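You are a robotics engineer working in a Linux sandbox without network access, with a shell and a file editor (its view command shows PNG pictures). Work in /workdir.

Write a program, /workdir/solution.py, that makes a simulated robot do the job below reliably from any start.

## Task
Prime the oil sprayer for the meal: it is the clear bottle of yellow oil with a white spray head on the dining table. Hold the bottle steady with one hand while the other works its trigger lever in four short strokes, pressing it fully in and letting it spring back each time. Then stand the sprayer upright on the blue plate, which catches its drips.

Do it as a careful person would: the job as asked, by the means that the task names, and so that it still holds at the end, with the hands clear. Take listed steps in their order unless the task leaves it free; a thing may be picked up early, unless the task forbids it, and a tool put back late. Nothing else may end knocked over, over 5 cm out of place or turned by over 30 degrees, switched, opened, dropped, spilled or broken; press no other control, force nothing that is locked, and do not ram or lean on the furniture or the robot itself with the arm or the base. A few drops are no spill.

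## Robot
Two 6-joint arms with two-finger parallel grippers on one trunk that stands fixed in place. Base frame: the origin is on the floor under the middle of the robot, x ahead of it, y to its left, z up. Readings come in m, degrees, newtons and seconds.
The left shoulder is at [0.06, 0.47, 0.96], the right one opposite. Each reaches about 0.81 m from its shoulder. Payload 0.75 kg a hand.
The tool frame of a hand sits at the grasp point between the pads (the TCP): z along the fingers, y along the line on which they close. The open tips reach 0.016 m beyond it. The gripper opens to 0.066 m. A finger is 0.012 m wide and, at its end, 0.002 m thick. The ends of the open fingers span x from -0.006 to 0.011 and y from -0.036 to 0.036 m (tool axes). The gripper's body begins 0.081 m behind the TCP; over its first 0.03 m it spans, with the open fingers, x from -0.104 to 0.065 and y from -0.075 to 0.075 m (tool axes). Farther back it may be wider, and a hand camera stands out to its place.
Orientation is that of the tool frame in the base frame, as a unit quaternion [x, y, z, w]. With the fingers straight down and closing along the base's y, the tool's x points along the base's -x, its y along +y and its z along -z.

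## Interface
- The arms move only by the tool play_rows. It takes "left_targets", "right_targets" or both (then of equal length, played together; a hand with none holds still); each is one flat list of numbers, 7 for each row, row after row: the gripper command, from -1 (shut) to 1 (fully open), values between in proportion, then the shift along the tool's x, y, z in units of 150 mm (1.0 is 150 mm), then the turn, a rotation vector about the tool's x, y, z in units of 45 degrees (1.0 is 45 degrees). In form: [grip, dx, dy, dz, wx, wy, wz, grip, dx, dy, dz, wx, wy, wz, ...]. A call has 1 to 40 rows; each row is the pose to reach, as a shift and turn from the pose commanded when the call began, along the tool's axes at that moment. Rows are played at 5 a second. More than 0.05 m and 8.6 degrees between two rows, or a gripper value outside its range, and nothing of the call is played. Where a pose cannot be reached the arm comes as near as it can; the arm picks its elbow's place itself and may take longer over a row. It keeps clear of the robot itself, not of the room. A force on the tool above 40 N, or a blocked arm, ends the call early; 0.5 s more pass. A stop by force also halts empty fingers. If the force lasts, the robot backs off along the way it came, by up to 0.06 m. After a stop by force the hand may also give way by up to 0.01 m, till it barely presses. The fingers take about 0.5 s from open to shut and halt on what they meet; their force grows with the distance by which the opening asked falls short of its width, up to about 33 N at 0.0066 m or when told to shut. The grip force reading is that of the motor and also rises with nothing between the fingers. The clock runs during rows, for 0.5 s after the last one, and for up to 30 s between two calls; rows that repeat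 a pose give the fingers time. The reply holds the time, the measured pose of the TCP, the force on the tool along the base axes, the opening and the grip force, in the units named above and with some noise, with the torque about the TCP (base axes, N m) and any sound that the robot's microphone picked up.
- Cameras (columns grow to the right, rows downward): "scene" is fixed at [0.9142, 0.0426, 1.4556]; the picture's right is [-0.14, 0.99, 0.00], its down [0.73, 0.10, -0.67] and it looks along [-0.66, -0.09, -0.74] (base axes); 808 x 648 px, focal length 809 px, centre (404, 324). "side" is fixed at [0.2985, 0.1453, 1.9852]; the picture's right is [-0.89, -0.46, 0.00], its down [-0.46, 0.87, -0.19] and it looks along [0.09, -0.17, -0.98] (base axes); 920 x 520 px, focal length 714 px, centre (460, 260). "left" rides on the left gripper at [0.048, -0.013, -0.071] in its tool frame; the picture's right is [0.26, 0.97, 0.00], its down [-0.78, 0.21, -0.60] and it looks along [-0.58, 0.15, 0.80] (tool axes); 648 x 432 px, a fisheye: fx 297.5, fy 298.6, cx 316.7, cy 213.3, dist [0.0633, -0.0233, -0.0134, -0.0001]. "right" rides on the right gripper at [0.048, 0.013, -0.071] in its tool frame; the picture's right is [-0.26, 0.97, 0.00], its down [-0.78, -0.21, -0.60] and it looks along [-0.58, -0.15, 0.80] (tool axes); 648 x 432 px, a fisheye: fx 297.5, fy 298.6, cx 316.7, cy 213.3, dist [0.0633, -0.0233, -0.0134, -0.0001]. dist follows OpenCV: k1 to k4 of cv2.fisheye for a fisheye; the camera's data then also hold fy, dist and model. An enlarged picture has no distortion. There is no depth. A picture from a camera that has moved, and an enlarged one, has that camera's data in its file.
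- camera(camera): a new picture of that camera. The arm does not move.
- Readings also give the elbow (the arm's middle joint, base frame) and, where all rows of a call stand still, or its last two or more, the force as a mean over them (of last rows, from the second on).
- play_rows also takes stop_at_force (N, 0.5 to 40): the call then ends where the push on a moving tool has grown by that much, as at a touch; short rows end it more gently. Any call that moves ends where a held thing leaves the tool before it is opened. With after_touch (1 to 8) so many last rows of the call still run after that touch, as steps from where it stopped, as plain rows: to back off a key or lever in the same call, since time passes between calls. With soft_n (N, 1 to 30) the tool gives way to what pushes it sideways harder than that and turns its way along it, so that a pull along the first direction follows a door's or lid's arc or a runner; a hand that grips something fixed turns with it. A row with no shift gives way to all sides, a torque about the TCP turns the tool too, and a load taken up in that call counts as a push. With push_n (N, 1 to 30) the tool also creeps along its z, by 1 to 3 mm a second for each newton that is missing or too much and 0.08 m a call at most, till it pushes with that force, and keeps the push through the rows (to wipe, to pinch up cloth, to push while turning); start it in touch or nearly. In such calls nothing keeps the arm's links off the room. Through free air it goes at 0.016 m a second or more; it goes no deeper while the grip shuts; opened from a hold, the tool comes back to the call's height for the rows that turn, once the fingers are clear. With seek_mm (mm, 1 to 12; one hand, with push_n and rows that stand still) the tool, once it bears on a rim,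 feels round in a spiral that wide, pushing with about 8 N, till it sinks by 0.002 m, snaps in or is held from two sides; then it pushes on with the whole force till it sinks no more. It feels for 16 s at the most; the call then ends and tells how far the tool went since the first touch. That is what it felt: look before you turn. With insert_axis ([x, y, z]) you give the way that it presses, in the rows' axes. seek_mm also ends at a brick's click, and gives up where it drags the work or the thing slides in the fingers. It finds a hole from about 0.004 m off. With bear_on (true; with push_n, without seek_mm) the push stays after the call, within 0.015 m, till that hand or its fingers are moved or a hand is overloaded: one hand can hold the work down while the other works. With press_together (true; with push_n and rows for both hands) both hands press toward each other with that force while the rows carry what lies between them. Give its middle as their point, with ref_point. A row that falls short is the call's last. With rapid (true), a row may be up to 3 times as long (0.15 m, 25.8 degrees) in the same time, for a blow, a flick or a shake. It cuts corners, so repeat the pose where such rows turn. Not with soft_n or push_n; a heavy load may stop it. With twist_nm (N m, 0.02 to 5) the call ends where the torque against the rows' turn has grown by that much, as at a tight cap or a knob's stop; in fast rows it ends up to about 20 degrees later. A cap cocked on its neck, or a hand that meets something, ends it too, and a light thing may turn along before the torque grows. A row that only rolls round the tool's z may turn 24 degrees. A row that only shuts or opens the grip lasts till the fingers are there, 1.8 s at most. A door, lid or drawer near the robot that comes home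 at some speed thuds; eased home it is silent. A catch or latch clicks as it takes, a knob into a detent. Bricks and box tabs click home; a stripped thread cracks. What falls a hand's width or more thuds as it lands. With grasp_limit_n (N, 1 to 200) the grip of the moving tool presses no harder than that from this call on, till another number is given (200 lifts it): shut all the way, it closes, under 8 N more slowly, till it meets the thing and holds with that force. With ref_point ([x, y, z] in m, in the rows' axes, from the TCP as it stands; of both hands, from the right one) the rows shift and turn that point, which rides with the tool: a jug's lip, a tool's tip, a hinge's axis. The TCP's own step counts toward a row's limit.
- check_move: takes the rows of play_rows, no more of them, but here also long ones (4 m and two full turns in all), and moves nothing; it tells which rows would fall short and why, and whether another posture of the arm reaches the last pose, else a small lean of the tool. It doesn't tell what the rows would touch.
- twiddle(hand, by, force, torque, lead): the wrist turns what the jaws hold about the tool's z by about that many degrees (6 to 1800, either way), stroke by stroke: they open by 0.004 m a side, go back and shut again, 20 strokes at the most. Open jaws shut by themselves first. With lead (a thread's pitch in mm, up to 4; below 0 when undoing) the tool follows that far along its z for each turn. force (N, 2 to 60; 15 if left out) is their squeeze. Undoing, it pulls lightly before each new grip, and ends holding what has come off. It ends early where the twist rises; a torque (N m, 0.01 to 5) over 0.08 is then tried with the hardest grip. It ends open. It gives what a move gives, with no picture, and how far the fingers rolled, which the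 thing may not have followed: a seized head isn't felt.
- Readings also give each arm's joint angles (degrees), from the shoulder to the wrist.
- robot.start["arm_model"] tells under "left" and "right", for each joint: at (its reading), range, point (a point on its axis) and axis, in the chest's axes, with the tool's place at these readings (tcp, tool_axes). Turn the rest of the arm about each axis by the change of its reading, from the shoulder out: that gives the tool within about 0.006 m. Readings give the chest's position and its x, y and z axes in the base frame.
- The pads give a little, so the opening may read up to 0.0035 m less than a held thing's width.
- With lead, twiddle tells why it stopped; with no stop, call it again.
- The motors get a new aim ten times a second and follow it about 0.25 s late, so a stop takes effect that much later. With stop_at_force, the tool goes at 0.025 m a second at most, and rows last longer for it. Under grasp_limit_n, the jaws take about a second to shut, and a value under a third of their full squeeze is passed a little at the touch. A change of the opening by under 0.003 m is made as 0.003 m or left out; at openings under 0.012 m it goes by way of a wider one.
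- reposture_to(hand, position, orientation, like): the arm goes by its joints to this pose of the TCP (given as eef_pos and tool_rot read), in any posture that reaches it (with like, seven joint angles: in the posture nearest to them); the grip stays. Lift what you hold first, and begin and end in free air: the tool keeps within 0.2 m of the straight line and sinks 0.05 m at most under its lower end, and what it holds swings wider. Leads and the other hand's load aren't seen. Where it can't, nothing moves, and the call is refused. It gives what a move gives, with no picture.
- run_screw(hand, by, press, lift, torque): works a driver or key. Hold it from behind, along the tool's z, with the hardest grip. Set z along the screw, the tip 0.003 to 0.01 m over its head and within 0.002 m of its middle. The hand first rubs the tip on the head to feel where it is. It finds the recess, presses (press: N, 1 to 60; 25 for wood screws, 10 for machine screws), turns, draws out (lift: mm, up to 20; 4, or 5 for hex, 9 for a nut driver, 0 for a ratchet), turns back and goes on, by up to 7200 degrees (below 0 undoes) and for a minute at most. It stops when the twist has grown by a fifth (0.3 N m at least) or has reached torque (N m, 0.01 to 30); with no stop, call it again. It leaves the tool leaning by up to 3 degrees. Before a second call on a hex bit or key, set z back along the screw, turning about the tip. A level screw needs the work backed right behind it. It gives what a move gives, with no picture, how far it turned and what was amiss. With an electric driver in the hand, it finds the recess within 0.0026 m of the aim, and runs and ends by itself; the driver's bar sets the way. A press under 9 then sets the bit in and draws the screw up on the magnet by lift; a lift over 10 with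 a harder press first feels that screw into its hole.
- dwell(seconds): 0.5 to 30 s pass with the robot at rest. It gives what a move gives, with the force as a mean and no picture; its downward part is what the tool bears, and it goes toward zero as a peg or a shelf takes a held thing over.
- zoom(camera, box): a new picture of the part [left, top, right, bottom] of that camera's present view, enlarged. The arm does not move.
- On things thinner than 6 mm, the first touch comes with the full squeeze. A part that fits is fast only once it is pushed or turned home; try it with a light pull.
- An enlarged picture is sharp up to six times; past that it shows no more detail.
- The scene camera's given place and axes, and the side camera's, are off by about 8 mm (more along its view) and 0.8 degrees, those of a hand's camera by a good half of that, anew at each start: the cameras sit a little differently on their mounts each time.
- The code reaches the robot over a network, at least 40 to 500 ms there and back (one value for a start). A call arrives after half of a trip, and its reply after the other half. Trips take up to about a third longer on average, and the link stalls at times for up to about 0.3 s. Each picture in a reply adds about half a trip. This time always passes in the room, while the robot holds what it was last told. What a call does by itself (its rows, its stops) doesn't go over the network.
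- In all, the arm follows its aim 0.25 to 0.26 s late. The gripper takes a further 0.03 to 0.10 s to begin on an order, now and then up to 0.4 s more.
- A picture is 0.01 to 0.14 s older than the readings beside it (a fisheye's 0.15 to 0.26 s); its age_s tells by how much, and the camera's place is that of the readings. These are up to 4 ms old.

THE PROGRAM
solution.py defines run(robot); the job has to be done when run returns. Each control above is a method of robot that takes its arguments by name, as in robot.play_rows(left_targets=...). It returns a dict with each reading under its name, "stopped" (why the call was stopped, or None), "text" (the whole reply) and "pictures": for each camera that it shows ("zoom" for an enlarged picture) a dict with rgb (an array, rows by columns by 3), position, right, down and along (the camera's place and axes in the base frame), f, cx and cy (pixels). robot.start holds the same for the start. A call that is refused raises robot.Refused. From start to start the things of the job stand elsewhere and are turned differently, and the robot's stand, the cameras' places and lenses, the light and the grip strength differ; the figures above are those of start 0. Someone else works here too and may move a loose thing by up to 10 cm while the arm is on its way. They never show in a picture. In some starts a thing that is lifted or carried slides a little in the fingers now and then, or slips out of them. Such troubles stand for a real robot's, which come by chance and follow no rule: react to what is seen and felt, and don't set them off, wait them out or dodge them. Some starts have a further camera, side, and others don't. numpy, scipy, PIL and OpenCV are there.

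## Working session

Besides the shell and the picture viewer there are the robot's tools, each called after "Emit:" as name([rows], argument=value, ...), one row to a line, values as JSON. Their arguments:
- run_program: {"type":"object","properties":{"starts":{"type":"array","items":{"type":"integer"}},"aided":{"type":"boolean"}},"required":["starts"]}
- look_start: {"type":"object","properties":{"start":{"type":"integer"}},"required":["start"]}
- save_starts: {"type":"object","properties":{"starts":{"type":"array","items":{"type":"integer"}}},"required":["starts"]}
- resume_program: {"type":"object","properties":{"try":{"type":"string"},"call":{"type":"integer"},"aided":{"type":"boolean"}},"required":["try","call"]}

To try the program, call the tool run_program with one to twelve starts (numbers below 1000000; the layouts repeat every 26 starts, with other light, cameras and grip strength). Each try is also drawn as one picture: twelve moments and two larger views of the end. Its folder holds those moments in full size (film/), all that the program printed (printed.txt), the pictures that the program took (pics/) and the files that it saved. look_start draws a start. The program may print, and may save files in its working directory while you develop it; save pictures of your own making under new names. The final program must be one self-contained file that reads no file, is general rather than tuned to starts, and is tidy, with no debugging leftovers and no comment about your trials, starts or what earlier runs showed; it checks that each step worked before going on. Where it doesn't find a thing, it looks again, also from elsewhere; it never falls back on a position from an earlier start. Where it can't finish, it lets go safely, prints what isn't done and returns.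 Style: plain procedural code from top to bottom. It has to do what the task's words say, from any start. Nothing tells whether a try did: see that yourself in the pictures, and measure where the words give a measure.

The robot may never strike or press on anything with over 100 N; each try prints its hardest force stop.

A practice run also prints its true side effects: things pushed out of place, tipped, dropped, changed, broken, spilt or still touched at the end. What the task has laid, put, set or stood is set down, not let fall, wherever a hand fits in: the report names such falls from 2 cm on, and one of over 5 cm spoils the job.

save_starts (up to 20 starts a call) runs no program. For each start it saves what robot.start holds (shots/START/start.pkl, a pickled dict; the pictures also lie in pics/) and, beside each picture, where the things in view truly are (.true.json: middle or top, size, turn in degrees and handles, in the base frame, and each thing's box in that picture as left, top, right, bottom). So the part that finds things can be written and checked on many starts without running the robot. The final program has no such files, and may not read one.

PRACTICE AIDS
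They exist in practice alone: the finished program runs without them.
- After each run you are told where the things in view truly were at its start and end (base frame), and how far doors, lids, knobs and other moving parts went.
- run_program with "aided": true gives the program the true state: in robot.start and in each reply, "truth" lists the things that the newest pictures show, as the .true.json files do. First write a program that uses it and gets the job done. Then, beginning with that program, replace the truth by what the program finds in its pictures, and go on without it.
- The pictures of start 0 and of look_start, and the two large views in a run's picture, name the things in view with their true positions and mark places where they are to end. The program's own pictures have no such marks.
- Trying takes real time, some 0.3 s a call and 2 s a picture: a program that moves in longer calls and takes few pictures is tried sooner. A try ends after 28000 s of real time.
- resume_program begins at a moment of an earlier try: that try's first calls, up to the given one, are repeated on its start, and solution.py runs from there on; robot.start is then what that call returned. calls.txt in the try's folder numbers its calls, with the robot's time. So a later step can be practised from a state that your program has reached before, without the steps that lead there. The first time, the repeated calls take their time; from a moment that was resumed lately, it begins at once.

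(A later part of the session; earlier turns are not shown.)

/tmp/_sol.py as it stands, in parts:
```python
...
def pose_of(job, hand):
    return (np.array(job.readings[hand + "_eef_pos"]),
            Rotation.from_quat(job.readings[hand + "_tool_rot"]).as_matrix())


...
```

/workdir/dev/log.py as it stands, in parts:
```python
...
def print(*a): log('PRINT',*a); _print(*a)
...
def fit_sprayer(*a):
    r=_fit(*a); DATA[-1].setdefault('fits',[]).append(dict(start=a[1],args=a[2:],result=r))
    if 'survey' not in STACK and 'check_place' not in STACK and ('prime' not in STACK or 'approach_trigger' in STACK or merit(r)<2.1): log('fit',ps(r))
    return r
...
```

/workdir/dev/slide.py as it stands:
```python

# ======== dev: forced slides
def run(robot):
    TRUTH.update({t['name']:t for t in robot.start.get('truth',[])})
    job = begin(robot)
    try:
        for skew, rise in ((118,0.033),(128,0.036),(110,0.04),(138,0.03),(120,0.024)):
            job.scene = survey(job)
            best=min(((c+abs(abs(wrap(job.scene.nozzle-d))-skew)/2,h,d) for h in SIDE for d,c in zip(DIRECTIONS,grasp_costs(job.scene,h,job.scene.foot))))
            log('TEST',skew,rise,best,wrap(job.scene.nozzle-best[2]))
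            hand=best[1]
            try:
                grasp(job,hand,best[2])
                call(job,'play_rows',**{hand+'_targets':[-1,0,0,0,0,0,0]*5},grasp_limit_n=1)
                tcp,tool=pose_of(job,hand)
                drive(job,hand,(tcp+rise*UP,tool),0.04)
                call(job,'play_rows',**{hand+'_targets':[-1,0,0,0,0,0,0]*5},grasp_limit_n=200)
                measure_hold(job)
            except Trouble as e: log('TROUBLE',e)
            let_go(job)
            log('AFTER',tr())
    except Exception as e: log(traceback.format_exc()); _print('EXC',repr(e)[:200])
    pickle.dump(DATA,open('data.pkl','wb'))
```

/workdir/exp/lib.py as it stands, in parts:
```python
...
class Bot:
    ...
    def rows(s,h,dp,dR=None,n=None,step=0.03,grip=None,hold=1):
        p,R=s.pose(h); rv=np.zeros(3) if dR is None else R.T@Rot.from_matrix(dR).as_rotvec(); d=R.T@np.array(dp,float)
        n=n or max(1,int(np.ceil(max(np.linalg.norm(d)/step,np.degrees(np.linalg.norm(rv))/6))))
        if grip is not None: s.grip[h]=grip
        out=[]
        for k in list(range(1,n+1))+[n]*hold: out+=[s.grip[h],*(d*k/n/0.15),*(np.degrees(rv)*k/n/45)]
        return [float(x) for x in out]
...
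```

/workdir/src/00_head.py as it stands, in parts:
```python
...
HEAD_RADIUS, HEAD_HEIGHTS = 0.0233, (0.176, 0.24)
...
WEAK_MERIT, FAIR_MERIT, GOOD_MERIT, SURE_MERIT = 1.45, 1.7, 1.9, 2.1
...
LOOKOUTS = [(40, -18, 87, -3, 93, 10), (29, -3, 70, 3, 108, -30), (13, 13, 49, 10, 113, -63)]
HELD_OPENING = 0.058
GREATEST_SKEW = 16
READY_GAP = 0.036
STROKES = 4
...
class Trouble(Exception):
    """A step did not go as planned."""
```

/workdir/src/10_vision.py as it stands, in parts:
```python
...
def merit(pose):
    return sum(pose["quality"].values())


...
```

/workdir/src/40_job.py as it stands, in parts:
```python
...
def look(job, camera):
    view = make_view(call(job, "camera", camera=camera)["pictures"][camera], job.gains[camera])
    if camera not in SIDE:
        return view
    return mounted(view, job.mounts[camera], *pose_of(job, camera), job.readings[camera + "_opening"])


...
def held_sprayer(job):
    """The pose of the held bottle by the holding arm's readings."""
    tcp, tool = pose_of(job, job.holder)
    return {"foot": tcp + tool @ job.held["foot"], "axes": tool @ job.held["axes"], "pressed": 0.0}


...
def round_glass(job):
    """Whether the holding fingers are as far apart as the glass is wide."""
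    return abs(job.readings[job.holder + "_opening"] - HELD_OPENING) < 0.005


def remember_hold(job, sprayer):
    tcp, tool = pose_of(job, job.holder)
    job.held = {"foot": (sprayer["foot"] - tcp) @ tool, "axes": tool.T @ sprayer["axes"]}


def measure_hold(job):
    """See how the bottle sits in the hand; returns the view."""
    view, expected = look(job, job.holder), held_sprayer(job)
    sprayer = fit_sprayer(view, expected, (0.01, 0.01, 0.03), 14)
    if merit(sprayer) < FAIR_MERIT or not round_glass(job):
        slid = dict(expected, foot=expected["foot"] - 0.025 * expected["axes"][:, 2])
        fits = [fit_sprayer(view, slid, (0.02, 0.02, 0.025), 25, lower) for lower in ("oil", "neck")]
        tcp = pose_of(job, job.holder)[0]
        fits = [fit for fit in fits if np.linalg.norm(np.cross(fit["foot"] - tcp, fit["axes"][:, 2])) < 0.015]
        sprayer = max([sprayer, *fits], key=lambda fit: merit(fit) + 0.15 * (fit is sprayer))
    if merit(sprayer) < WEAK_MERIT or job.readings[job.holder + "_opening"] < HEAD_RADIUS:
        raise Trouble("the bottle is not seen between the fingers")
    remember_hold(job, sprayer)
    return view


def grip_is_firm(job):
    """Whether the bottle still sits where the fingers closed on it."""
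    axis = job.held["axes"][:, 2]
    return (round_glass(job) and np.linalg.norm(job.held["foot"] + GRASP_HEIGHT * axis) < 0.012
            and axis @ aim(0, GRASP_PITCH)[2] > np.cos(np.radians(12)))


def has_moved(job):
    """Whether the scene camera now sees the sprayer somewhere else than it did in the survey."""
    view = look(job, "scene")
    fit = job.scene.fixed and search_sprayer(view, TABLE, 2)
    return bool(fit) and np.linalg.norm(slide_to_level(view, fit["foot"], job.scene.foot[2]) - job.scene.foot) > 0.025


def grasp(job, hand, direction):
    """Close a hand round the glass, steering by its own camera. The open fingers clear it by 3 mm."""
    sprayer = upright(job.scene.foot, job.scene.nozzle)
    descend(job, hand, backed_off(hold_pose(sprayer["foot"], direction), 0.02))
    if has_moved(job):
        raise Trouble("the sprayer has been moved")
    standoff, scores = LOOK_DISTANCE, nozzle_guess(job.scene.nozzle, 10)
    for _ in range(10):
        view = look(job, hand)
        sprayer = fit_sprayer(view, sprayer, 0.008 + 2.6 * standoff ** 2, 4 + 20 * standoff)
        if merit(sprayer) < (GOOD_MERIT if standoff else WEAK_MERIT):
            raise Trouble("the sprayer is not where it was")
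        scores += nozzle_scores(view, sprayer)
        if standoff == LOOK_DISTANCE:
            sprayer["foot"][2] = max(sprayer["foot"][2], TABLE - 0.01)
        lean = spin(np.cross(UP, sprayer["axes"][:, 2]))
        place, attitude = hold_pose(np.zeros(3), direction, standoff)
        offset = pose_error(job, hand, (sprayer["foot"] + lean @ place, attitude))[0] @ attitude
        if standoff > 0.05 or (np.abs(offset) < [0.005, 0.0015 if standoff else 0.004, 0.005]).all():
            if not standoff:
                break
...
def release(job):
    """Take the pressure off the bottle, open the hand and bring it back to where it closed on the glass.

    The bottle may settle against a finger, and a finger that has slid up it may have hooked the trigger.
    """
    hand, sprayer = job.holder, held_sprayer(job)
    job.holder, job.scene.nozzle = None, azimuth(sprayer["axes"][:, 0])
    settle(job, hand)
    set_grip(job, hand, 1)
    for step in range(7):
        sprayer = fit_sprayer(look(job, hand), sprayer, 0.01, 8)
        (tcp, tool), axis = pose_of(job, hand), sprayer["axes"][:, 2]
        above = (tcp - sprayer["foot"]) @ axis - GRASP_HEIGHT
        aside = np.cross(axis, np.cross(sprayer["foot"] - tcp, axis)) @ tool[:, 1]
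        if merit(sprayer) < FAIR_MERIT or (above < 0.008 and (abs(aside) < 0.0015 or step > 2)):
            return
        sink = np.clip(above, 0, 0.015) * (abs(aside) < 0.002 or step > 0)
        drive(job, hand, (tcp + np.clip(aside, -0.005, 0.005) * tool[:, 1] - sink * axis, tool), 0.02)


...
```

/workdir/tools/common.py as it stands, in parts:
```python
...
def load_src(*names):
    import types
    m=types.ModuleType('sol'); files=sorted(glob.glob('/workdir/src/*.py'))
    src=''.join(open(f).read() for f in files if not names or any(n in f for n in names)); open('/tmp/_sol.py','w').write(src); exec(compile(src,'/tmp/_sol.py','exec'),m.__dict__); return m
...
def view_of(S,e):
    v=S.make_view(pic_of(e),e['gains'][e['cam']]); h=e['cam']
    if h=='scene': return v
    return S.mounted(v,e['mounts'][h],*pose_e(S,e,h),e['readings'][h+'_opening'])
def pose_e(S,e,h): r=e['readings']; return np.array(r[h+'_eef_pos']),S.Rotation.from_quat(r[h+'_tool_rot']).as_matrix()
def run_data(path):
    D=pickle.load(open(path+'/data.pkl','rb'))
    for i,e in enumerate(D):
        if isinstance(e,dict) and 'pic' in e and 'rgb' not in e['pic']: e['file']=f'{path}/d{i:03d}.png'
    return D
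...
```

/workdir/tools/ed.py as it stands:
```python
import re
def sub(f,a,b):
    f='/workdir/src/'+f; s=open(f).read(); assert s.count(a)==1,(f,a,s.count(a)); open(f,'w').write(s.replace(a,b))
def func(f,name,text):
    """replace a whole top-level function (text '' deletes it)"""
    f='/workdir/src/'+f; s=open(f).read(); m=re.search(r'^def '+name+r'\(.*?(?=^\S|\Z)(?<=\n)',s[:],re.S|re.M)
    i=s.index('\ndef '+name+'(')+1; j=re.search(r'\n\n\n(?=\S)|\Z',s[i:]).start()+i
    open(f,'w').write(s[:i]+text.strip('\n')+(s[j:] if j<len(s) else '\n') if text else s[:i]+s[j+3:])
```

```bash
cd /workdir; grep -v "^left_\|^right_" runs/044_start18/log.txt | awk '/^TEST 110/{p=1} p' | grep -A16 "^<grasp" | cut -c1-170 | head -24; cat tools/hv.py; cat tools/common.py
```

```text
<grasp grip point in tool [-0.1 -0.1 -0.1] axis [-55.3  -0.5 -15.1] nozzle 109.6 shift [ 0.022 -0.002  0.003] [true (0.472,-0.118,0.750) nz 82 tilt 0 trig -0.0]
drive r [ 0.468 -0.118  0.904] F[ 1  1 -8] o0.0571 err [-0.1 -0.9 -1. ] [-0.2 -0.1 -0.1] t136.0 [true (0.470,-0.118,0.764) nz 81 tilt 5 trig -0.0]
fit [35] foot [ 0.4825 -0.1219  0.7721] lean [-6.7  1.4] nz 79.8 q [0.4, 0.44, 0.93]
hold grip point in tool [19.9 -1.2  6.8] axis [-53.6  -0.5 -20.2] nozzle 109.0 z0.769 [true (0.470,-0.118,0.764) nz 81 tilt 5 trig -0.0]
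>straighten #85
  fit [36] foot [ 0.4826 -0.1221  0.772 ] lean [-6.8  1.5] nz 79.8 q [0.33, 0.34, 0.8]
  fit [36] foot [ 0.5349 -0.2009  0.7833] lean [-25.5  30.8] nz 69.2 q [0.33, 0.41, 0.88]
  fit [36] foot [ 0.4543 -0.0856  0.7712] lean [ 1.6 -9.3] nz 80.1 q [0.39, 0.27, 0.56]
  hold grip point in tool [20.  -1.3  6.9] axis [-53.6  -0.4 -20.3] nozzle 109.0 z0.769 [true (0.470,-0.118,0.764) nz 81 tilt 5 trig -0.0]
  drive r [ 0.478 -0.125  0.904] F[ 0  1 -7] o0.0563 err [-0.8 -0.9 -2.2] [-0.4  0.3 -0.2] t142.1 [true (0.479,-0.124,0.767) nz 82 tilt 1 trig -0.0]
  fit [37] foot [ 0.4812 -0.1242  0.7714] lean [-1.6 -0.9] nz 80.1 q [0.26, 0.47, 0.84]
  fit [37] foot [ 0.5391 -0.2099  0.7764] lean [-22.6  30.2] nz 71.6 q [0.46, 0.41, 1.04]
  fit [37] foot [ 0.5021 -0.1391  0.7365] lean [-3.7 -0.8] nz 80.2 q [0.46, 0.37, 0.57]
  hold grip point in tool [ 31.6 -15.2  40.1] axis [-28.7  15.7 -47. ] nozzle 90.8 z0.773 [true (0.479,-0.124,0.767) nz 82 tilt 1 trig -0.0]
  drive r [ 0.531 -0.204  0.944] F[ 0  0 -8] o0.0563 err [0.6 1.3 3.3] [-0.2 -0.6  0.2] t152.0 [true (0.529,-0.196,0.815) nz 78 tilt 36 trig -0.0]
  fit [38] foot [ 0.5509 -0.2215  0.7642] lean [-10.7  10.7] nz 79.5 q [0.51, 0.36, 0.98]
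  hold grip point in tool [ 44.9 -18.7  53.4] axis [-20.1  18.8 -50.3] nozzle 83.8 z0.761 [true (0.529,-0.196,0.815) nz 78 tilt 36 trig -0.0]
# hv.py run:idx ... : pictures with the last fit that the program made in them (-r: refit with the present source)
import sys; sys.path.insert(0,'/workdir/tools')
from common import *
S=load_src(); ims=[]; np.set_printoptions(suppress=True); args=[a for a in sys.argv[1:] if a[0]!='-']
for a in args:
    r,i=a.split(':'); e=run_data('/workdir/runs/'+r)[int(i)]; v=view_of(S,e); f,nz=true_foot(e['truth'])
    F=max(e['fits'],key=lambda F:S.merit(F['result'])) if e.get('fits') else None
    p=S.upright(f,nz) if not F else S.fit_sprayer(v,F['start'],*F['args']) if '-r' in sys.argv else F['result']
    print(a,e['tag'],np.round(p['foot']-f,3),np.round(np.degrees(p['axes'][:2,2]),1),{k:round(float(x),2) for k,x in p.get('quality',{}).items()})
    if '-y' in sys.argv: v=dict(v,rgb=np.repeat(v['yellow'][...,None],3,2))
    im=draw(S,v,p,('oil','head')); 
    if e['cam']=='scene':
        c=np.clip(S.project(v,f+[0,0,.1]).astype(int),[162,108],v['size']-[162,108]); im=cv2.resize(im[c[1]-108:c[1]+108,c[0]-162:c[0]+162],None,fx=2,fy=2)
    cv2.putText(im,a,(5,425),0,.5,(0,255,0),1); ims.append(im)
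montage(ims,min(2 if len(ims)<5 else 3,len(ims)),'/tmp/a.png')
import pickle,json,numpy as np,cv2,glob,os
def load_start(i):
    s=pickle.load(open(f'/workdir/shots/{i}/start.pkl','rb')); t={}
    for c in s['pictures']:
        for th in json.load(open(f'/workdir/shots/{i}/pics/000_{c}.true.json'))['things']: t[th['name']]=th
    return s,t
def load_pic(path):
    p=json.load(open(path[:-4]+'.json')); p={k:(np.array(v) if isinstance(v,list) else v) for k,v in p.items()}
    p['rgb']=cv2.imread(path)[:,:,::-1].copy(); return p
def proj(p,X):
    d=np.asarray(X,float)-p['position']; x,y,z=d@p['right'],d@p['down'],d@p['along']
    if p.get('model')=='fisheye':
        r=np.hypot(x,y)+1e-12; t=np.arctan2(r,z); k=p['dist']; td=t*(1+k[0]*t**2+k[1]*t**4+k[2]*t**6+k[3]*t**8)
        return np.stack([p['cx']+p['f']*td*x/r,p['cy']+p['fy']*td*y/r],-1)
    z=np.maximum(z,1e-3)
    return np.stack([p['cx']+p['f']*x/z,p['cy']+p.get('fy',p['f'])*y/z],-1)
def montage(ims,cols,path):
    h,w=ims[0].shape[:2]; ims=[cv2.resize(i,(w,h)) if i.shape[:2]!=(h,w) else i for i in ims]
    while len(ims)%cols: ims.append(np.zeros_like(ims[0]))
    cv2.imwrite(path,np.vstack([np.hstack(ims[r:r+cols]) for r in range(0,len(ims),cols)]))
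def wire(im,pic,O,taz,R=np.eye(3),col=(0,0,255),s=1):
    a=np.radians(taz); n=np.array([np.cos(a),np.sin(a),0]); m=np.array([-n[1],n[0],0]); th=np.linspace(0,2*np.pi,60)
    def dr(P): cv2.polylines(im,[np.round(((proj(pic,O+P@R.T)+0.5)*s-0.5)*8).astype(np.int32)],False,col,1,cv2.LINE_AA,3)
    for r,z in ((0.027,0.006),(0.027,0.095),(0.0225,0.135),(0.0235,0.172),(0.0235,0.232)): dr(np.stack([r*np.cos(th),r*np.sin(th),0*th+z],1))
    for seg in ([(0.031,0,0.22),(0.046,0,0.18),(0.051,0,0.166)],[(0,.009,.24),(.038,.009,.24),(.038,-.009,.24),(0,-.009,.24)]): dr(np.array([q[0]*n+q[1]*m+[0,0,q[2]] for q in seg]))
def load_src(*names):
    import types
    m=types.ModuleType('sol'); files=sorted(glob.glob('/workdir/src/*.py'))
    src=''.join(open(f).read() for f in files if not names or any(n in f for n in names)); open('/tmp/_sol.py','w').write(src); exec(compile(src,'/tmp/_sol.py','exec'),m.__dict__); return m
def draw(S,view,pose,names=('oil','head','nozzle','trigger'),s=1,im=None):
    if im is None: im=cv2.resize((view['rgb'][:,:,::-1]*255).astype(np.uint8),None,fx=s,fy=s,interpolation=cv2.INTER_CUBIC)
    for n in names:
        P,_=S.placed_outline(view,pose,n)
        if len(P):
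            for uv,ok in zip(S.project(view,P),S.in_sight(view,P)): cv2.circle(im,tuple(np.round(((uv+0.5)*s-0.5)*8).astype(int).tolist()),8,(0,0,255) if ok else (255,0,0),-1,cv2.LINE_AA,3)
    return im
def true_foot(t):
    o=t['oil sprayer']; a=np.radians(o['yaw']); return np.array([o['centre'][0]+0.004*np.cos(a),o['centre'][1]+0.004*np.sin(a),o['foot_top_z'][0]]),(o['yaw']+360)%360-180
def collected():
    out={}
    for f in sorted(glob.glob('/workdir/runs/00[89]_start*/data.pkl')):
        d=pickle.load(open(f,'rb'))
        if len(d)>5: out[int(f.split('start')[1].split('/')[0])]={(e['tag'],e['cam']):e for e in d}
    return dict(sorted(out.items()))
def views_of(S,d):
    """calibrated views for one collected start"""
    gains={c:S.colour_gains(d['start',c]['pic']['rgb']) for c in('left','right','scene')}; mounts={}; V={}
    def pose(e,h): r=e['readings']; return np.array(r[h+'_eef_pos']),S.Rotation.from_quat(r[h+'_tool_rot']).as_matrix(),r[h+'_opening']
    for h in('left','right'): mounts[h]=S.calibrate_mount(S.make_view(d['start',h]['pic'],gains[h]),*pose(d['start',h],h))
    for (tag,c),e in d.items():
        v=S.make_view(e['pic'],gains[c]); V[tag,c]=v if c=='scene' else S.mounted(v,mounts[c],*pose(e,c))
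    return V
def view_of(S,e):
    v=S.make_view(pic_of(e),e['gains'][e['cam']]); h=e['cam']
    if h=='scene': return v
    return S.mounted(v,e['mounts'][h],*pose_e(S,e,h),e['readings'][h+'_opening'])
def pose_e(S,e,h): r=e['readings']; return np.array(r[h+'_eef_pos']),S.Rotation.from_quat(r[h+'_tool_rot']).as_matrix()
def run_data(path):
    D=pickle.load(open(path+'/data.pkl','rb'))
    for i,e in enumerate(D):
        if isinstance(e,dict) and 'pic' in e and 'rgb' not in e['pic']: e['file']=f'{path}/d{i:03d}.png'
    return D
def pic_of(e): return dict(e['pic'],rgb=cv2.imread(e['file'])[:,:,::-1].copy()) if 'file' in e else e['pic']
```

```bash
cd /workdir && python tools/hv.py 044_start18:34 044_start18:35 044_start18:36 044_start18:37
```

```text
044_start18:34 grasp [-0.     0.004  0.003] [-2.1 -1.4] {'oil': 0.6, 'head': 0.35, 'match': 1.09}
044_start18:35  [ 0.012 -0.004  0.008] [-6.7  1.4] {'oil': 0.4, 'head': 0.44, 'match': 0.93}
044_start18:36 straighten [ 0.065 -0.083  0.019] [-25.5  30.8] {'oil': 0.33, 'head': 0.41, 'match': 0.88}
044_start18:37 straighten [ 0.06  -0.086  0.009] [-22.6  30.2] {'oil': 0.46, 'head': 0.41, 'match': 1.04}
```

View /tmp/a.png

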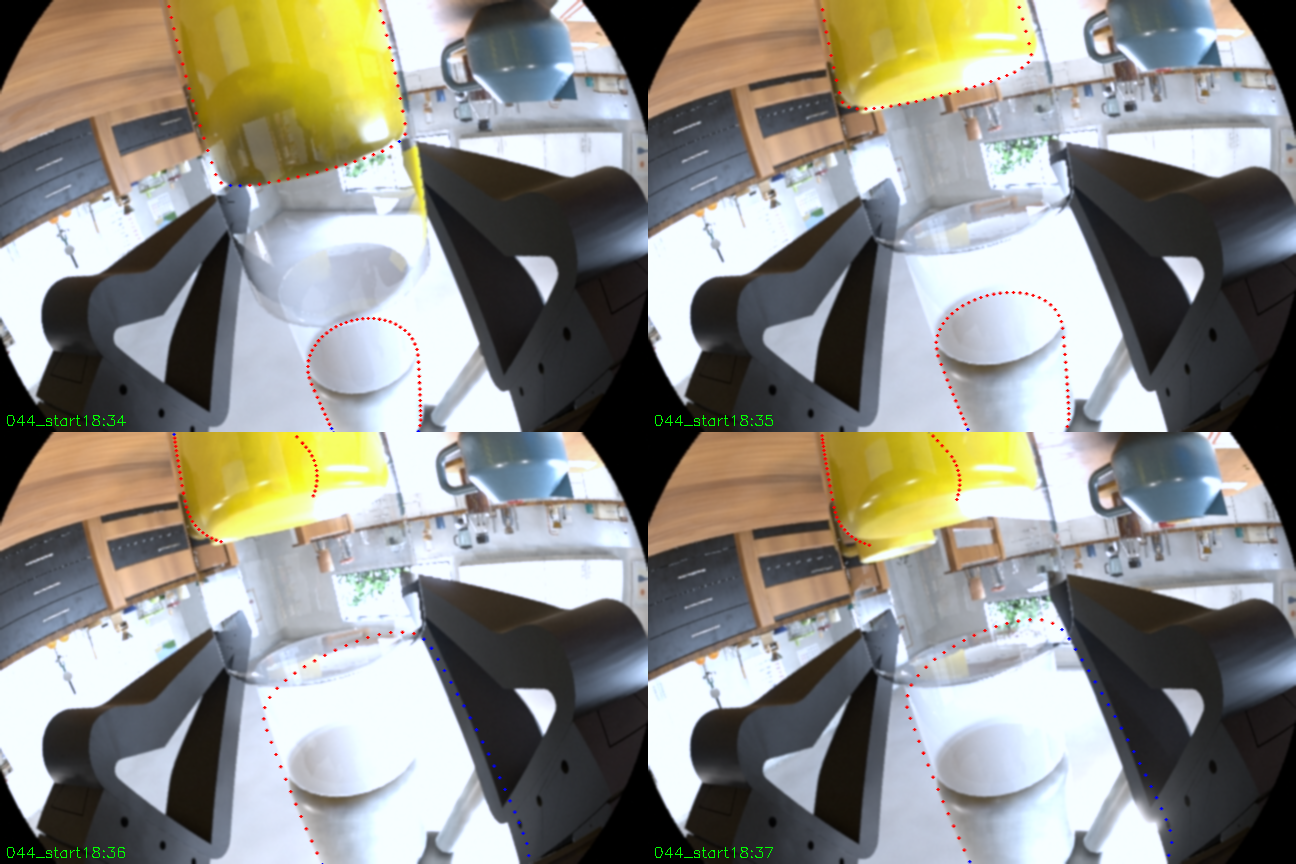

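```bash
cd /workdir && cat > tools/t_hold.py <<'EOF'
# statistics of measure_hold fits: height at the fingers, lean, distance from the axis
import sys; sys.path.insert(0,'/workdir/tools')
from common import *
S=load_src(); np.set_printoptions(suppress=True,linewidth=200,precision=1); rows=[]
for r in sorted(glob.glob('/workdir/runs/03[4-9]_*')+glob.glob('/workdir/runs/04*_*')):
    if not os.path.exists(r+'/data.pkl'): continue
    for i,e in enumerate(run_data(r)):
        if e.get('holder')!=e['cam'] or not e.get('fits') or 'oil sprayer' not in e['truth']: continue
        tcp,tool=pose_e(S,e,e['cam']); o=e['readings'][e['cam']+'_opening']; out=[]
        for F in e['fits']:
            p=F['result']; a=p['axes'][:,2]
            out.append([S.merit(p),(tcp-p['foot'])@a*1e3,np.degrees(a@tool[:,1]),np.degrees(np.arctan2(-a@tool[:,2],-a@tool[:,0]))-15,np.linalg.norm(np.cross(p['foot']-tcp,a))*1e3,(p['foot']-tcp+((tcp-p['foot'])@a)*a)@tool[:,1]*1e3,np.degrees(np.arccos(a[2]))])
        rows.append(dict(run=r.split('/')[-1],i=i,o=o,fits=np.array(out),tilt=e['truth']['oil sprayer'].get('tilt'),tag=e['tag']))
pickle.dump(rows,open('/tmp/hold.pkl','wb'))
one=np.array([[r['o']*1e3,*r['fits'][0]] for r in rows if len(r['fits'])==1]); print(len(rows),len(one))
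print('open merit height side tip dist aside lean'); print(np.percentile(one,[0,.5,5,50,95,99.5,100],axis=0))
for r in rows:
    if len(r['fits'])>1 and r['run']!='044_start18' and 0: print(r['run'],r['i'],r['o'],r['tilt'],*r['fits'])
many=[r for r in rows if len(r['fits'])>1]; print(len(many))
for r in many:
    f=r['fits']; ok=np.array([True,*(f[1:,4]<15)]); k=np.argmax((f[:,0]+[.15,0,0])*ok)
    if k or f[k,0]<1.5 or abs(f[k,6]-r['tilt'])>8: print(r['run'],r['i'],r['o'],'tilt',r['tilt'],k,np.round(f[:,0],2),f[k,1:],f[0,1:])
EOF
export OMP_NUM_THREADS=1; python tools/t_hold.py 2>&1 | cut -c1-200 | tail -70
```

```text
3253 3181
open merit height side tip dist aside lean
[[ 42.8   1.5 103.  -12.5  -9.9   0.   -2.6   0.1]
 [ 55.2   1.7 105.4  -6.2  -4.6   0.1  -1.3   0.2]
 [ 56.1   2.  107.5  -3.4  -1.1   0.2  -0.6   0.7]
 [ 57.5   2.4 111.1  -0.2   0.5   1.3  -0.    2.7]
 [ 59.1   2.8 116.2   3.9   7.    5.8   0.8   6.9]
 [ 60.7   2.9 146.6   8.8  14.5   8.8   1.7  12.1]
 [ 61.9   3.1 180.7  18.8  53.2  28.    5.9  18.9]]
72
Traceback (most recent call last):
  File "/workdir/tools/t_hold.py", line 21, in <module>
    f=r['fits']; ok=np.array([True,*(f[1:,4]<15)]); k=np.argmax((f[:,0]+[.15,0,0])*ok)
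                                                                 ~~~~~~^~~~~~~~~~
ValueError: operands could not be broadcast together with shapes (2,) (3,) 
```

```bash
cd /workdir && cat > /tmp/t.py <<'EOF'
import pickle,numpy as np
np.set_printoptions(suppress=True,linewidth=200,precision=0)
rows=pickle.load(open('/tmp/hold.pkl','rb'))
print('height side tip dist aside lean')
for r in rows:
    f=r['fits']
    if len(f)==1:
        if abs(f[0,2])>8 or f[0,1]>148 or abs(f[0,3])>16: print('one',r['run'],r['i'],r['o'],'tilt',r['tilt'],round(f[0,0],2),f[0,1:])
        continue
    ok=np.array([True,*(f[1:,4]<15)]); m=f[:,0].copy(); m[0]+=.15; k=np.argmax(m*ok)
    if k or f[k,0]<1.5 or abs(f[k,6]-r['tilt'])>8: print(r['run'],r['i'],r['o'],'tilt',r['tilt'],k,np.round(f[:,0],2).tolist(),f[k,1:],f[0,1:])
EOF
python /tmp/t.py | cut -c1-170
```

```text
height side tip dist aside lean
one 034_start7 9 0.0497 tilt 1 1.67 [151.   3.   3.   2.   2.   2.]
034_start7 10 0.0425 tilt 3 0 [0.81, 0.77] [166.   2.   4.   9.  -2.   4.] [166.   2.   4.   9.  -2.   4.]
one 035_start1 69 0.0607 tilt 11 2.18 [110.   8.  -0.   2.   1.   8.]
one 035_start1 70 0.0607 tilt 11 2.11 [110.   9.  -0.   2.   1.   8.]
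one 035_start1 71 0.0607 tilt 1 2.2 [109.   9.   1.   1.   1.   3.]
one 035_start1 72 0.0607 tilt 1 2.38 [110.   9.  -0.   2.   1.   2.]
one 035_start1 75 0.0607 tilt 1 2.38 [110.   9.  -0.   2.   1.   2.]
one 035_start1 102 0.0611 tilt 12 2.21 [104.   9.   0.   3.   2.   8.]
one 035_start1 103 0.0611 tilt 2 2.2 [106.  10.  -1.   1.   1.   4.]
one 035_start1 104 0.0611 tilt 1 2.35 [106.  10.  -0.   1.   1.   3.]
one 035_start1 107 0.0611 tilt 1 2.44 [106.  10.  -0.   1.   1.   3.]
035_start10 61 0.0432 tilt 0 0 [1.27, 1.33] [131.   1.  -6.   9.  -1.  10.] [131.   1.  -6.   9.  -1.  10.]
035_start10 72 0.0415 tilt 0 0 [1.23, 1.26] [131.   1.  -5.   7.  -6.   8.] [131.   1.  -5.   7.  -6.   8.]
one 035_start12 22 0.0571 tilt 1 1.91 [149.   2.   5.   2.  -1.   7.]
one 035_start12 23 0.0571 tilt 1 1.92 [149.   2.   5.   2.  -1.   7.]
one 035_start4 10 0.0428 tilt 0 2.36 [153.   0.  -0.   1.   0.   2.]
one 035_start8 25 0.0619 tilt 15 2.48 [105. -13.  -0.   1.  -0.  14.]
one 035_start8 26 0.0619 tilt 14 2.37 [105. -12.  -0.   1.  -0.  13.]
one 035_start8 27 0.0619 tilt 13 2.41 [105. -12.   0.   1.  -0.  12.]
one 035_start8 28 0.0619 tilt 2 2.4 [106. -12.   0.   1.  -0.   1.]
035_start9 12 0.0418 tilt 1 0 [1.05, 0.94] [136.   1.  -5.   2.   2.   3.] [136.   1.  -5.   2.   2.   3.]
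035_start9 42 0.0428 tilt 0 0 [1.3, 1.33] [133.   1.  -6.   9.  -5.   7.] [133.   1.  -6.   9.  -5.   7.]
035_start9 52 0.0561 tilt 1 0 [1.4, 1.08] [147.  -1.   2.   1.   1.   1.] [147.  -1.   2.   1.   1.   1.]
035_start9 53 0.0561 tilt 1 0 [1.12, 1.01] [124.  -1. -13.   9.  -2.  16.] [124.  -1. -13.   9.  -2.  16.]
035_start9 64 0.0447 tilt 0 0 [1.27, 1.2] [131.   2.  -5.  11.  -5.   7.] [131.   2.  -5.  11.  -5.   7.]
035_start9 76 0.0479 tilt 16 0 [1.42, 1.54] [149.   7. -18.   4.   4.  21.] [149.   7. -18.   4.   4.  21.]
035_start9 77 0.0479 tilt 16 0 [1.36, 1.37] [150.   8. -17.   8.  -1.  20.] [150.   8. -17.   8.  -1.  20.]
036_start1 35 0.0422 tilt 1 1 [2.14, 2.51, 1.9] [164.   1.   7.   2.  -2.  13.] [159.  -0.   2.   0.   0.   8.]
036_start1 36 0.043 tilt 1 2 [1.1, 1.27, 2.51] [177.   1.   7.  11.   0.   6.] [174.   2.  16.   5.  -1.  14.]
036_start16 52 0.0544 tilt 5 0 [1.26, 1.28, 1.5] [145.   2.   3.  30.   7.   4.] [145.   2.   3.  30.   7.   4.]
one 036_start16 87 0.0562 tilt 1 2.0 [114.  -4.  18.   4.   1.   4.]
036_start16 98 0.0428 tilt 0 2 [0.82, 0.94, 1.72] [156.   1.  -2.   3.   0.   6.] [119.   3.  -8.   7.   1.  11.]
036_start18 9 0.0446 tilt 1 2 [1.85, 1.85, 2.01] [156.  -0.  -3.   1.   1.   2.] [156.   0.   0.   4.  -1.   3.]
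036_start20 45 0.0567 tilt 1 2 [1.68, 1.74, 2.22] [145.   0.  -0.   4.  -0.   3.] [146.  -1.   3.   1.   1.   3.]
036_start20 46 0.0567 tilt 0 2 [1.69, 1.62, 2.19] [144.   0.   0.   4.  -0.   2.] [146.  -1.   3.   2.   1.   3.]
036_start20 57 0.0417 tilt 0 2 [1.09, 1.36, 2.14] [150.  -0.  -0.   7.  -0.   2.] [117.  -1.   1.   4.   1.   2.]
036_start20 58 0.0417 tilt 0 2 [1.36, 1.34, 2.07] [151.  -0.  -0.   7.  -0.   2.] [153.  -0.  -0.   7.  -0.   2.]
036_start20 68 0.0564 tilt 1 2 [1.68, 1.71, 2.22] [145.  -0.  -2.   6.  -0.   4.] [145.  -2.   3.   2.   1.   3.]
038_start31 12 0.0421 tilt 0 2 [1.05, 1.26, 2.15] [160.  -1.  -3.   4.  -0.   3.] [128.  -1. -10.   9.  -1.   9.]
one 038_start31 131 0.0569 tilt 4 1.71 [111.   2.  16.   6.   0.   4.]
038_start31 132 0.0569 tilt 3 2 [1.69, 1.68, 1.88] [151.   2.  19.   3.   0.   2.] [110.   2.  20.   8.   1.   3.]
038_start32 41 0.0442 tilt 0 2 [1.09, 1.25, 2.09] [159.   1.  -0.   1.  -0.   1.] [131.  -1.   1.  15.   9.   3.]
038_start32 52 0.0436 tilt 1 1 [0.99, 1.91, 1.86] [157.  -0.   4.   1.  -0.   4.] [118.  -1.   0.  10.   6.   1.]
038_start32 91 0.0584 tilt 4 2 [1.64, 1.79, 1.83] [115.   1.   8.   1.   0.   1.] [118.   1.   8.   2.   0.   1.]
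038_start37 159 0.0406 tilt 9 1 [1.73, 1.9, 1.88] [153.  -2.   7.  12.   0.  12.] [153.  -2.   6.   6.  -1.  10.]
038_start37 160 0.0393 tilt 5 0 [0.94, 1.22, 1.37] [130.  -0.  -2.  13.  -7.   5.] [130.  -0.  -2.  13.  -7.   5.]
038_start43 65 0.0556 tilt 7 2 [1.38, 1.44, 1.68] [144.  -1.   1.   6.   0.  10.] [142.  -2. -10.  14.   5.   6.]
one 039_start66 32 0.0615 tilt 13 2.33 [104.  11.   4.   1.   1.   9.]
one 039_start66 33 0.0609 tilt 12 2.41 [104.  10.   5.   1.   1.   9.]
one 039_start66 34 0.0609 tilt 12 2.65 [104.  10.   6.   1.   1.   9.]
one 039_start66 35 0.0609 tilt 2 2.77 [104.  10.   6.   1.   1.   3.]
one 039_start66 36 0.0609 tilt 2 2.72 [104.  10.   6.   1.   1.   3.]
040_start57 10 0.0571 tilt 0 2 [1.5, 1.56, 1.82] [146.  -0.  -1.   2.   0.   3.] [148.   1.   1.   1.  -1.   1.]
040_start57 11 0.0571 tilt 0 2 [1.43, 1.54, 1.86] [147.   0.  -2.   4.   0.   3.] [148.   1.   1.   1.  -0.   1.]
040_start57 23 0.0429 tilt 0 2 [1.14, 1.37, 1.38] [154.  -1.  -4.   6.   1.   6.] [125.  -2.  -7.   6.  -4.   9.]
040_start57 35 0.0426 tilt 1 2 [1.07, 1.27, 1.79] [153.  -1.  -3.   4.   0.   5.] [126.  -3.  -7.   4.  -3.   9.]
040_start59 10 0.0429 tilt 1 2 [1.11, 1.78, 2.01] [159.  -1.  -3.   3.   0.   4.] [129.  -1.  -4.   3.   0.   5.]
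040_start62 29 0.0566 tilt 0 2 [1.69, 1.69, 1.92] [146.   0.  -1.   5.   0.   5.] [148.   1.   2.   2.  -1.   1.]
040_start63 11 0.0413 tilt 0 2 [1.75, 1.67, 1.97] [151.  -2.  -1.   9.   0.   8.] [149.  -1.  -0.   7.  -1.   7.]
040_start67 10 0.0563 tilt 1 2 [1.43, 1.46, 1.68] [147.   2.  -1.   3.   1.   2.] [133.   0.  -3.   1.  -1.   1.]
040_start67 11 0.0563 tilt 1 0 [1.32, 1.5, 1.42] [149.   2.  -0.   4.   1.   2.] [149.   2.  -0.   4.   1.   2.]
040_start67 41 0.0556 tilt 2 2 [1.63, 1.45, 1.79] [148.   2.  -1.   5.   1.   3.] [148.   4.   3.   1.  -1.   6.]
one 040_start67 43 0.0556 tilt 3 1.8 [149.   4.   3.   1.  -1.   2.]
one 041_start43 30 0.0601 tilt 10 2.48 [105.   9.  -2.   1.   1.   6.]
one 041_start43 31 0.0601 tilt 11 2.49 [105.   9.  -1.   1.   1.   7.]
one 041_start43 32 0.0601 tilt 8 2.46 [105.   9.  -1.   1.   1.   4.]
one 041_start43 33 0.0617 tilt 11 2.5 [103.  12.  -1.   1.   1.   8.]
one 041_start43 34 0.0605 tilt 5 2.52 [104.  10.  -1.   1.   1.   5.]
one 041_start43 35 0.0603 tilt 3 2.47 [104.  10.  -1.   1.   1.   3.]
041_start67 10 0.0409 tilt 3 2 [1.16, 1.48, 1.8] [158.  -4.  -2.  10.  -0.   4.] [137.  -4.  -4.  10.  -2.   4.]
041_start67 11 0.0409 tilt 5 2 [1.36, 1.46, 2.02] [158.  -2.  -1.  11.  -1.   3.] [159.  -3.  -1.  11.  -0.   3.]
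one 042_start70 67 0.0601 tilt 12 2.24 [108.  -8.   3.   1.  -1.  11.]
one 042_start70 68 0.0601 tilt 2 2.46 [108.  -9.   3.   2.  -1.   2.]
one 042_start70 69 0.0601 tilt 4 2.17 [108.  -9.   3.   2.  -1.   2.]
one 042_start70 70 0.0601 tilt 4 2.03 [108.  -9.   3.   2.  -1.   2.]
one 042_start70 71 0.0601 tilt 3 2.07 [108.  -9.   4.   1.  -1.   1.]
one 042_start70 75 0.0601 tilt 4 2.15 [108.  -9.   4.   1.  -1.   1.]
043_start109 29 0.042 tilt 0 1 [1.21, 1.56, 1.55] [156.   2.   3.   3.  -2.   3.] [129.  -2.  -5.  12.   3.   8.]
043_start109 73 0.0428 tilt 1 2 [0.97, 1.81, 2.08] [160.  -0.  -3.   3.   0.   2.] [124.  -1.  -8.   4.  -1.   8.]
043_start109 84 0.0424 tilt 1 2 [0.91, 2.06, 2.2] [164.   1.  -5.   5.   1.   4.] [130.  -1.  -9.   2.  -1.   8.]
043_start113 28 0.0439 tilt 1 2 [1.06, 1.3, 1.67] [164.  -1.  -3.   1.  -0.   3.] [136.  -1.  -7.   2.  -1.   7.]
043_start113 40 0.0427 tilt 0 1 [1.14, 1.84, 1.82] [156.  -1.   2.   0.   0.   1.] [133.   2.  -7.   6.  -4.  10.]
043_start113 52 0.0427 tilt 0 1 [1.1, 2.35, 1.79] [163.   0.   1.   4.  -0.   0.] [158.   0.  -5.   8.  -0.   5.]
one 043_start118 32 0.0604 tilt 16 2.36 [107.   8.  15.   2.   2.  15.]
one 043_start118 33 0.06 tilt 17 1.82 [110.   8.  18.   2.   2.  18.]
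one 043_start118 34 0.06 tilt 17 2.13 [111.   8.  19.   2.   1.  19.]
one 043_start118 35 0.06 tilt 2 2.29 [109.   8.  15.   2.   1.   4.]
one 043_start118 36 0.06 tilt 1 2.41 [109.   8.  16.   3.   1.   2.]
044_start18 36 0.0563 tilt 5 0 [1.47, 1.62, 1.22] [133.  -0.   6.   2.  -1.   7.] [133.  -0.   6.   2.  -1.   7.]
044_start18 37 0.0563 tilt 1 1 [1.58, 1.91, 1.4] [165.  16.  44.   6.  -1.  41.] [133.  -0.   6.   2.  -2.   2.]
one 044_start18 38 0.0563 tilt 36 1.86 [181.  19.  53.  22.   4.  15.]
044_start4 29 0.0549 tilt 3 2 [1.53, 1.6, 2.0] [143.  -6.  12.  12.  -1.   4.] [143.  -7.  12.   7.  -3.   4.]
```

```bash
cd /workdir && cat > /tmp/e.py <<'EOF'
import sys; sys.path.insert(0,'/workdir/tools')
from ed import *
func('40_job.py','measure_hold','''def measure_hold(job):
    """See how the bottle sits in the hand; returns the view.

    A fit counts only if it has the bottle between the fingers at a height where it is as wide as their opening.
    """
    view, expected = look(job, job.holder), held_sprayer(job)
    tcp, axis = pose_of(job, job.holder)[0], expected["axes"][:, 2]
    opening = job.readings[job.holder + "_opening"]
    low, high = GLASS_GRIPS if opening > HELD_OPENING - 0.007 else NECK_GRIPS
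    height = (tcp - expected["foot"]) @ axis
    if height < low:
        expected["foot"] -= (low + 0.012 - height) * axis
        remember_hold(job, expected)

    def worth(fit):
        grip = (tcp - fit["foot"]) @ fit["axes"]
        possible = np.hypot(*grip[:2]) < 0.015 and low < grip[2] < high
        return possible * merit(fit) - 0.5 * np.linalg.norm(fit["axes"][:, 2] - axis)

    sprayer = fit_sprayer(view, expected, (0.01, 0.01, 0.03), 14)
    if worth(sprayer) < FAIR_MERIT or not round_glass(job):
        slid = dict(expected, foot=tcp - (high - 0.022) * axis)
        fits = [fit_sprayer(view, slid, (0.015, 0.015, 0.022), 22, lower) for lower in ("oil", "neck")]
        sprayer = max([sprayer, *fits], key=lambda fit: worth(fit) + 0.15 * (fit is sprayer))
    if worth(sprayer) < WEAK_MERIT - 0.05 or opening < HEAD_RADIUS:
        raise Trouble("the bottle is not seen between the fingers")
    remember_hold(job, sprayer)
    return view
''')
sub('00_head.py','HELD_OPENING = 0.058\n','HELD_OPENING = 0.058\nGLASS_GRIPS, NECK_GRIPS = (0.08, 0.154), (0.144, 0.185)\n')
sub('40_job.py','''        sprayer = fit_sprayer(look(job, hand), sprayer, 0.01, 8)
        (tcp, tool), axis = pose_of(job, hand), sprayer["axes"][:, 2]
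''','''        view = look(job, hand)
        fit = max((fit_sprayer(view, sprayer, 0.01, 8, lower) for lower in ("oil", "neck")), key=merit)
        sprayer = fit if merit(fit) > FAIR_MERIT else sprayer
        (tcp, tool), axis = pose_of(job, hand), sprayer["axes"][:, 2]
''')
sub('40_job.py','if merit(sprayer) < FAIR_MERIT or (above < 0.008 and (abs(aside) < 0.0015 or step > 2)):','if above < 0.008 and (abs(aside) < 0.0015 or step > 2):')
EOF
python /tmp/e.py && cat > tools/t_hold2.py <<'EOF'
# re-run measure_hold on recorded slid holds
import sys; sys.path.insert(0,'/workdir/tools')
from common import *
from types import SimpleNamespace
from multiprocessing import Pool
S=load_src(); np.set_printoptions(suppress=True,linewidth=200,precision=0)
rows=[r for r in pickle.load(open('/tmp/hold.pkl','rb')) if len(r['fits'])>1 or r['fits'][0,1]>130 or abs(r['fits'][0,3])>14 or abs(r['fits'][0,2])>11]
def one(r):
    e=run_data('/workdir/runs/'+r['run'])[r['i']]; v=view_of(S,e); S.look=lambda *a:v
    job=SimpleNamespace(holder=e['holder'],held=e['held'],readings=e['readings'])
    try: S.measure_hold(job); msg=''
    except S.Trouble: msg='TROUBLE'
    p=S.held_sprayer(job); tcp,tool=pose_e(S,e,e['cam']); a=p['axes'][:,2]
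    f=r['fits']; ok=np.array([True,*(f[1:,4]<15)]); m=f[:,0].copy(); m[0]+=.15; k=np.argmax(m*ok)
    new=np.array([(tcp-p['foot'])@a*1e3,np.degrees(a@tool[:,1]),np.degrees(np.arctan2(-a@tool[:,2],-a@tool[:,0]))-15,np.degrees(np.arccos(a[2]))]); old=f[k,[1,2,3,6]]
    if msg or np.abs(new-old).max()>4 or abs(new[3]-r['tilt'])>7: return f"{r['run']} {r['i']} {r['o']} tilt {r['tilt']} old {old} {f[k,0]:.2f} new {new} {msg}"
with Pool(2) as P: out=P.map(one,rows)
print(len(rows)); print('\n'.join(o for o in out if o))
EOF
export OMP_NUM_THREADS=1 OPENBLAS_NUM_THREADS=1; time python tools/t_hold2.py
```

```text
157
034_start7 10 0.0425 tilt 3 old [166.   2.   4.   4.] 0.81 new [177.   1.   2.   5.] 
035_start10 61 0.0432 tilt 0 old [131.   1.  -6.  10.] 1.27 new [155.   0.  -1.   5.] 
035_start10 72 0.0415 tilt 0 old [131.   1.  -5.   8.] 1.23 new [153.   1.  -0.   4.] 
035_start9 12 0.0418 tilt 1 old [136.   1.  -5.   3.] 1.05 new [152.   1.  -2.   2.] 
035_start9 42 0.0428 tilt 0 old [133.   1.  -6.   7.] 1.30 new [158.  -1.  -1.   2.] 
035_start9 53 0.0561 tilt 1 old [124.  -1. -13.  16.] 1.12 new [146.  -1.  -1.   3.] 
035_start9 64 0.0447 tilt 0 old [131.   2.  -5.   7.] 1.27 new [155.   0.  -2.   3.] 
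035_start9 76 0.0479 tilt 16 old [149.   7. -18.  21.] 1.42 new [158.  12.  -8.  15.] 
035_start9 77 0.0479 tilt 16 old [150.   8. -17.  20.] 1.36 new [158.  12.  -8.  16.] 
036_start1 35 0.0422 tilt 1 old [164.   1.   7.  13.] 2.51 new [161.  -0.   5.  11.] 
036_start16 51 0.0544 tilt 2 old [144.   2.   3.   9.] 1.71 new [137.  -0.   7.   5.] 
036_start16 52 0.0544 tilt 5 old [145.   2.   3.   4.] 1.26 new [137.  -0.   8.   4.] 
036_start18 9 0.0446 tilt 1 old [156.  -0.  -3.   2.] 2.01 new [157.   1.   1.   3.] 
038_start31 131 0.0569 tilt 4 old [111.   2.  16.   4.] 1.71 new [151.   1.  21.   8.] 
038_start37 159 0.0406 tilt 9 old [153.  -2.   7.  12.] 1.90 new [157.  -1.  13.  17.] 
038_start37 160 0.0393 tilt 5 old [130.  -0.  -2.   5.] 0.94 new [153.  -2.   7.   5.] TROUBLE
040_start63 11 0.0413 tilt 0 old [151.  -2.  -1.   8.] 1.97 new [149.  -2.  -1.   8.] 
044_start18 37 0.0563 tilt 1 old [165.  16.  44.  41.] 1.91 new [133.  -0.   6.   2.] 
044_start18 38 0.0563 tilt 36 old [181.  19.  53.  15.] 1.86 new [165.  16.  44.   6.] TROUBLE
044_start4 44 0.04 tilt 23 old [151.   1.  20.  19.] 2.13 new [155.  -1.  22.  21.] 
044_start4 45 0.04 tilt 23 old [152.   1.  24.  24.] 2.89 new [151.   1.  20.  19.] TROUBLE
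044_start4 46 0.04 tilt 1 old [151.   1.  24.   2.] 2.36 new [152.   1.  24.   2.] TROUBLE
real	1m6.390s
user	2m6.154s
sys	0m4.863s
```

```bash
cd /workdir && python tools/hv.py 038_start31:130 038_start31:131 038_start31:132 038_start37:160; grep -n "\[13[0-4]\]" -A1 runs/038_start31/log.txt | cut -c1-200 | head -20; python - <<'EOF'
import pickle,numpy as np
np.set_printoptions(suppress=True,linewidth=200,precision=1)
for r in pickle.load(open('/tmp/hold.pkl','rb')):
    if (r['run'],r['i']) in (('044_start4',45),('044_start4',46),('038_start37',160)): print(r['fits'])
EOF
```

```text
038_start31:130 carry [ 0.004 -0.013  0.008] [3.4 7.2] {'oil': 0.6, 'head': 0.26, 'match': 1.07}
038_start31:131 carry [ 0.01  -0.005  0.006] [0.  3.7] {'oil': 0.47, 'head': 0.22, 'match': 1.01}
038_start31:132 carry [ 0.004 -0.002 -0.036] [1.7 0.6] {'neck': 0.42, 'head': 0.74, 'match': 0.72}
038_start37:160 straighten [-0.005  0.001  0.002] [-2.4 -3.6] {'neck': 0.35, 'head': 0.42, 'match': 0.59}
451:  fit [130] foot [0.4873 0.0265 0.7768] lean [3.4 7.2] nz 175.1 q [0.6, 0.26, 1.07]
452-  hold grip point in tool [ 2.3  1.3 -3.7] axis [-51.4   3.2 -25.2] nozzle -90.5 z0.783 [true (0.483,0.040,0.769) nz 175 tilt 10 trig -0.0]
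--
454:  fit [131] foot [0.5057 0.0804 0.7815] lean [0.  3.7] nz 175.5 q [0.47, 0.22, 1.01]
455-  hold grip point in tool [ 1.9  0.4 -5.7] axis [-48.9   1.8 -29.9] nozzle -89.9 z0.788 [true (0.496,0.086,0.776) nz 175 tilt 4 trig -0.0]
--
457:  fit [132] foot [0.5183 0.1281 0.7831] lean [1.8 2.1] nz 176.1 q [0.6, 0.14, 0.94]
458:  fit [132] foot [0.5183 0.1276 0.783 ] lean [1.8 2.5] nz 176.1 q [0.6, 0.14, 0.94]
459:  fit [132] foot [0.5165 0.1258 0.7423] lean [1.7 0.6] nz 176.2 q [0.42, 0.74, 0.72]
460-  hold grip point in tool [34.3 -1.2 19.1] axis [-47.6   2.5 -31.8] nozzle -90.2 z0.749 [true (0.513,0.128,0.778) nz 176 tilt 3 trig -0.0]
--
463:  fit [133] foot [0.5199 0.1239 0.7419] lean [0.7 1.3] nz 176.2 q [0.1, 0.81, 0.75]
464:  fit [133] foot [0.5492 0.0459 0.7556] lean [-10.6  32.7] nz -179.2 q [0.38, 0.38, 0.9]
465:  fit [133] foot [0.5183 0.1296 0.7087] lean [0.8 6.4] nz 176.2 q [0.69, 0.41, 0.7]
466-  hold grip point in tool [34.3  0.3 19.7] axis [-47.3   1.4 -32.3] nozzle -89.6 z0.748 [true (0.513,0.128,0.779) nz 176 tilt 3 trig -0.0]
--
481:  search_sprayer [134] None
482-  search_sprayer [135] None
[[  0.9 130.   -0.   -2.1  13.3  -7.2   5.1]
 [  1.2 167.7  -1.7   8.5  16.7   3.    6.1]
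 [  1.4 166.5  -3.4   1.8  23.7   0.6   4.3]]
[[  2.9 151.8   0.9  24.4  18.2   0.7  23.5]
 [  2.6 150.9   4.5  31.2  25.9   4.6  30.7]
 [  2.5 151.5   1.2  25.4  17.1   0.4  24.5]]
[[  2.4 150.8   0.7  24.1  18.7   1.    1.8]
 [  2.4 151.9   0.9  24.9  17.8   0.7   1.6]
 [  2.4 150.9   1.1  25.4  17.8   0.5   1.8]]
```

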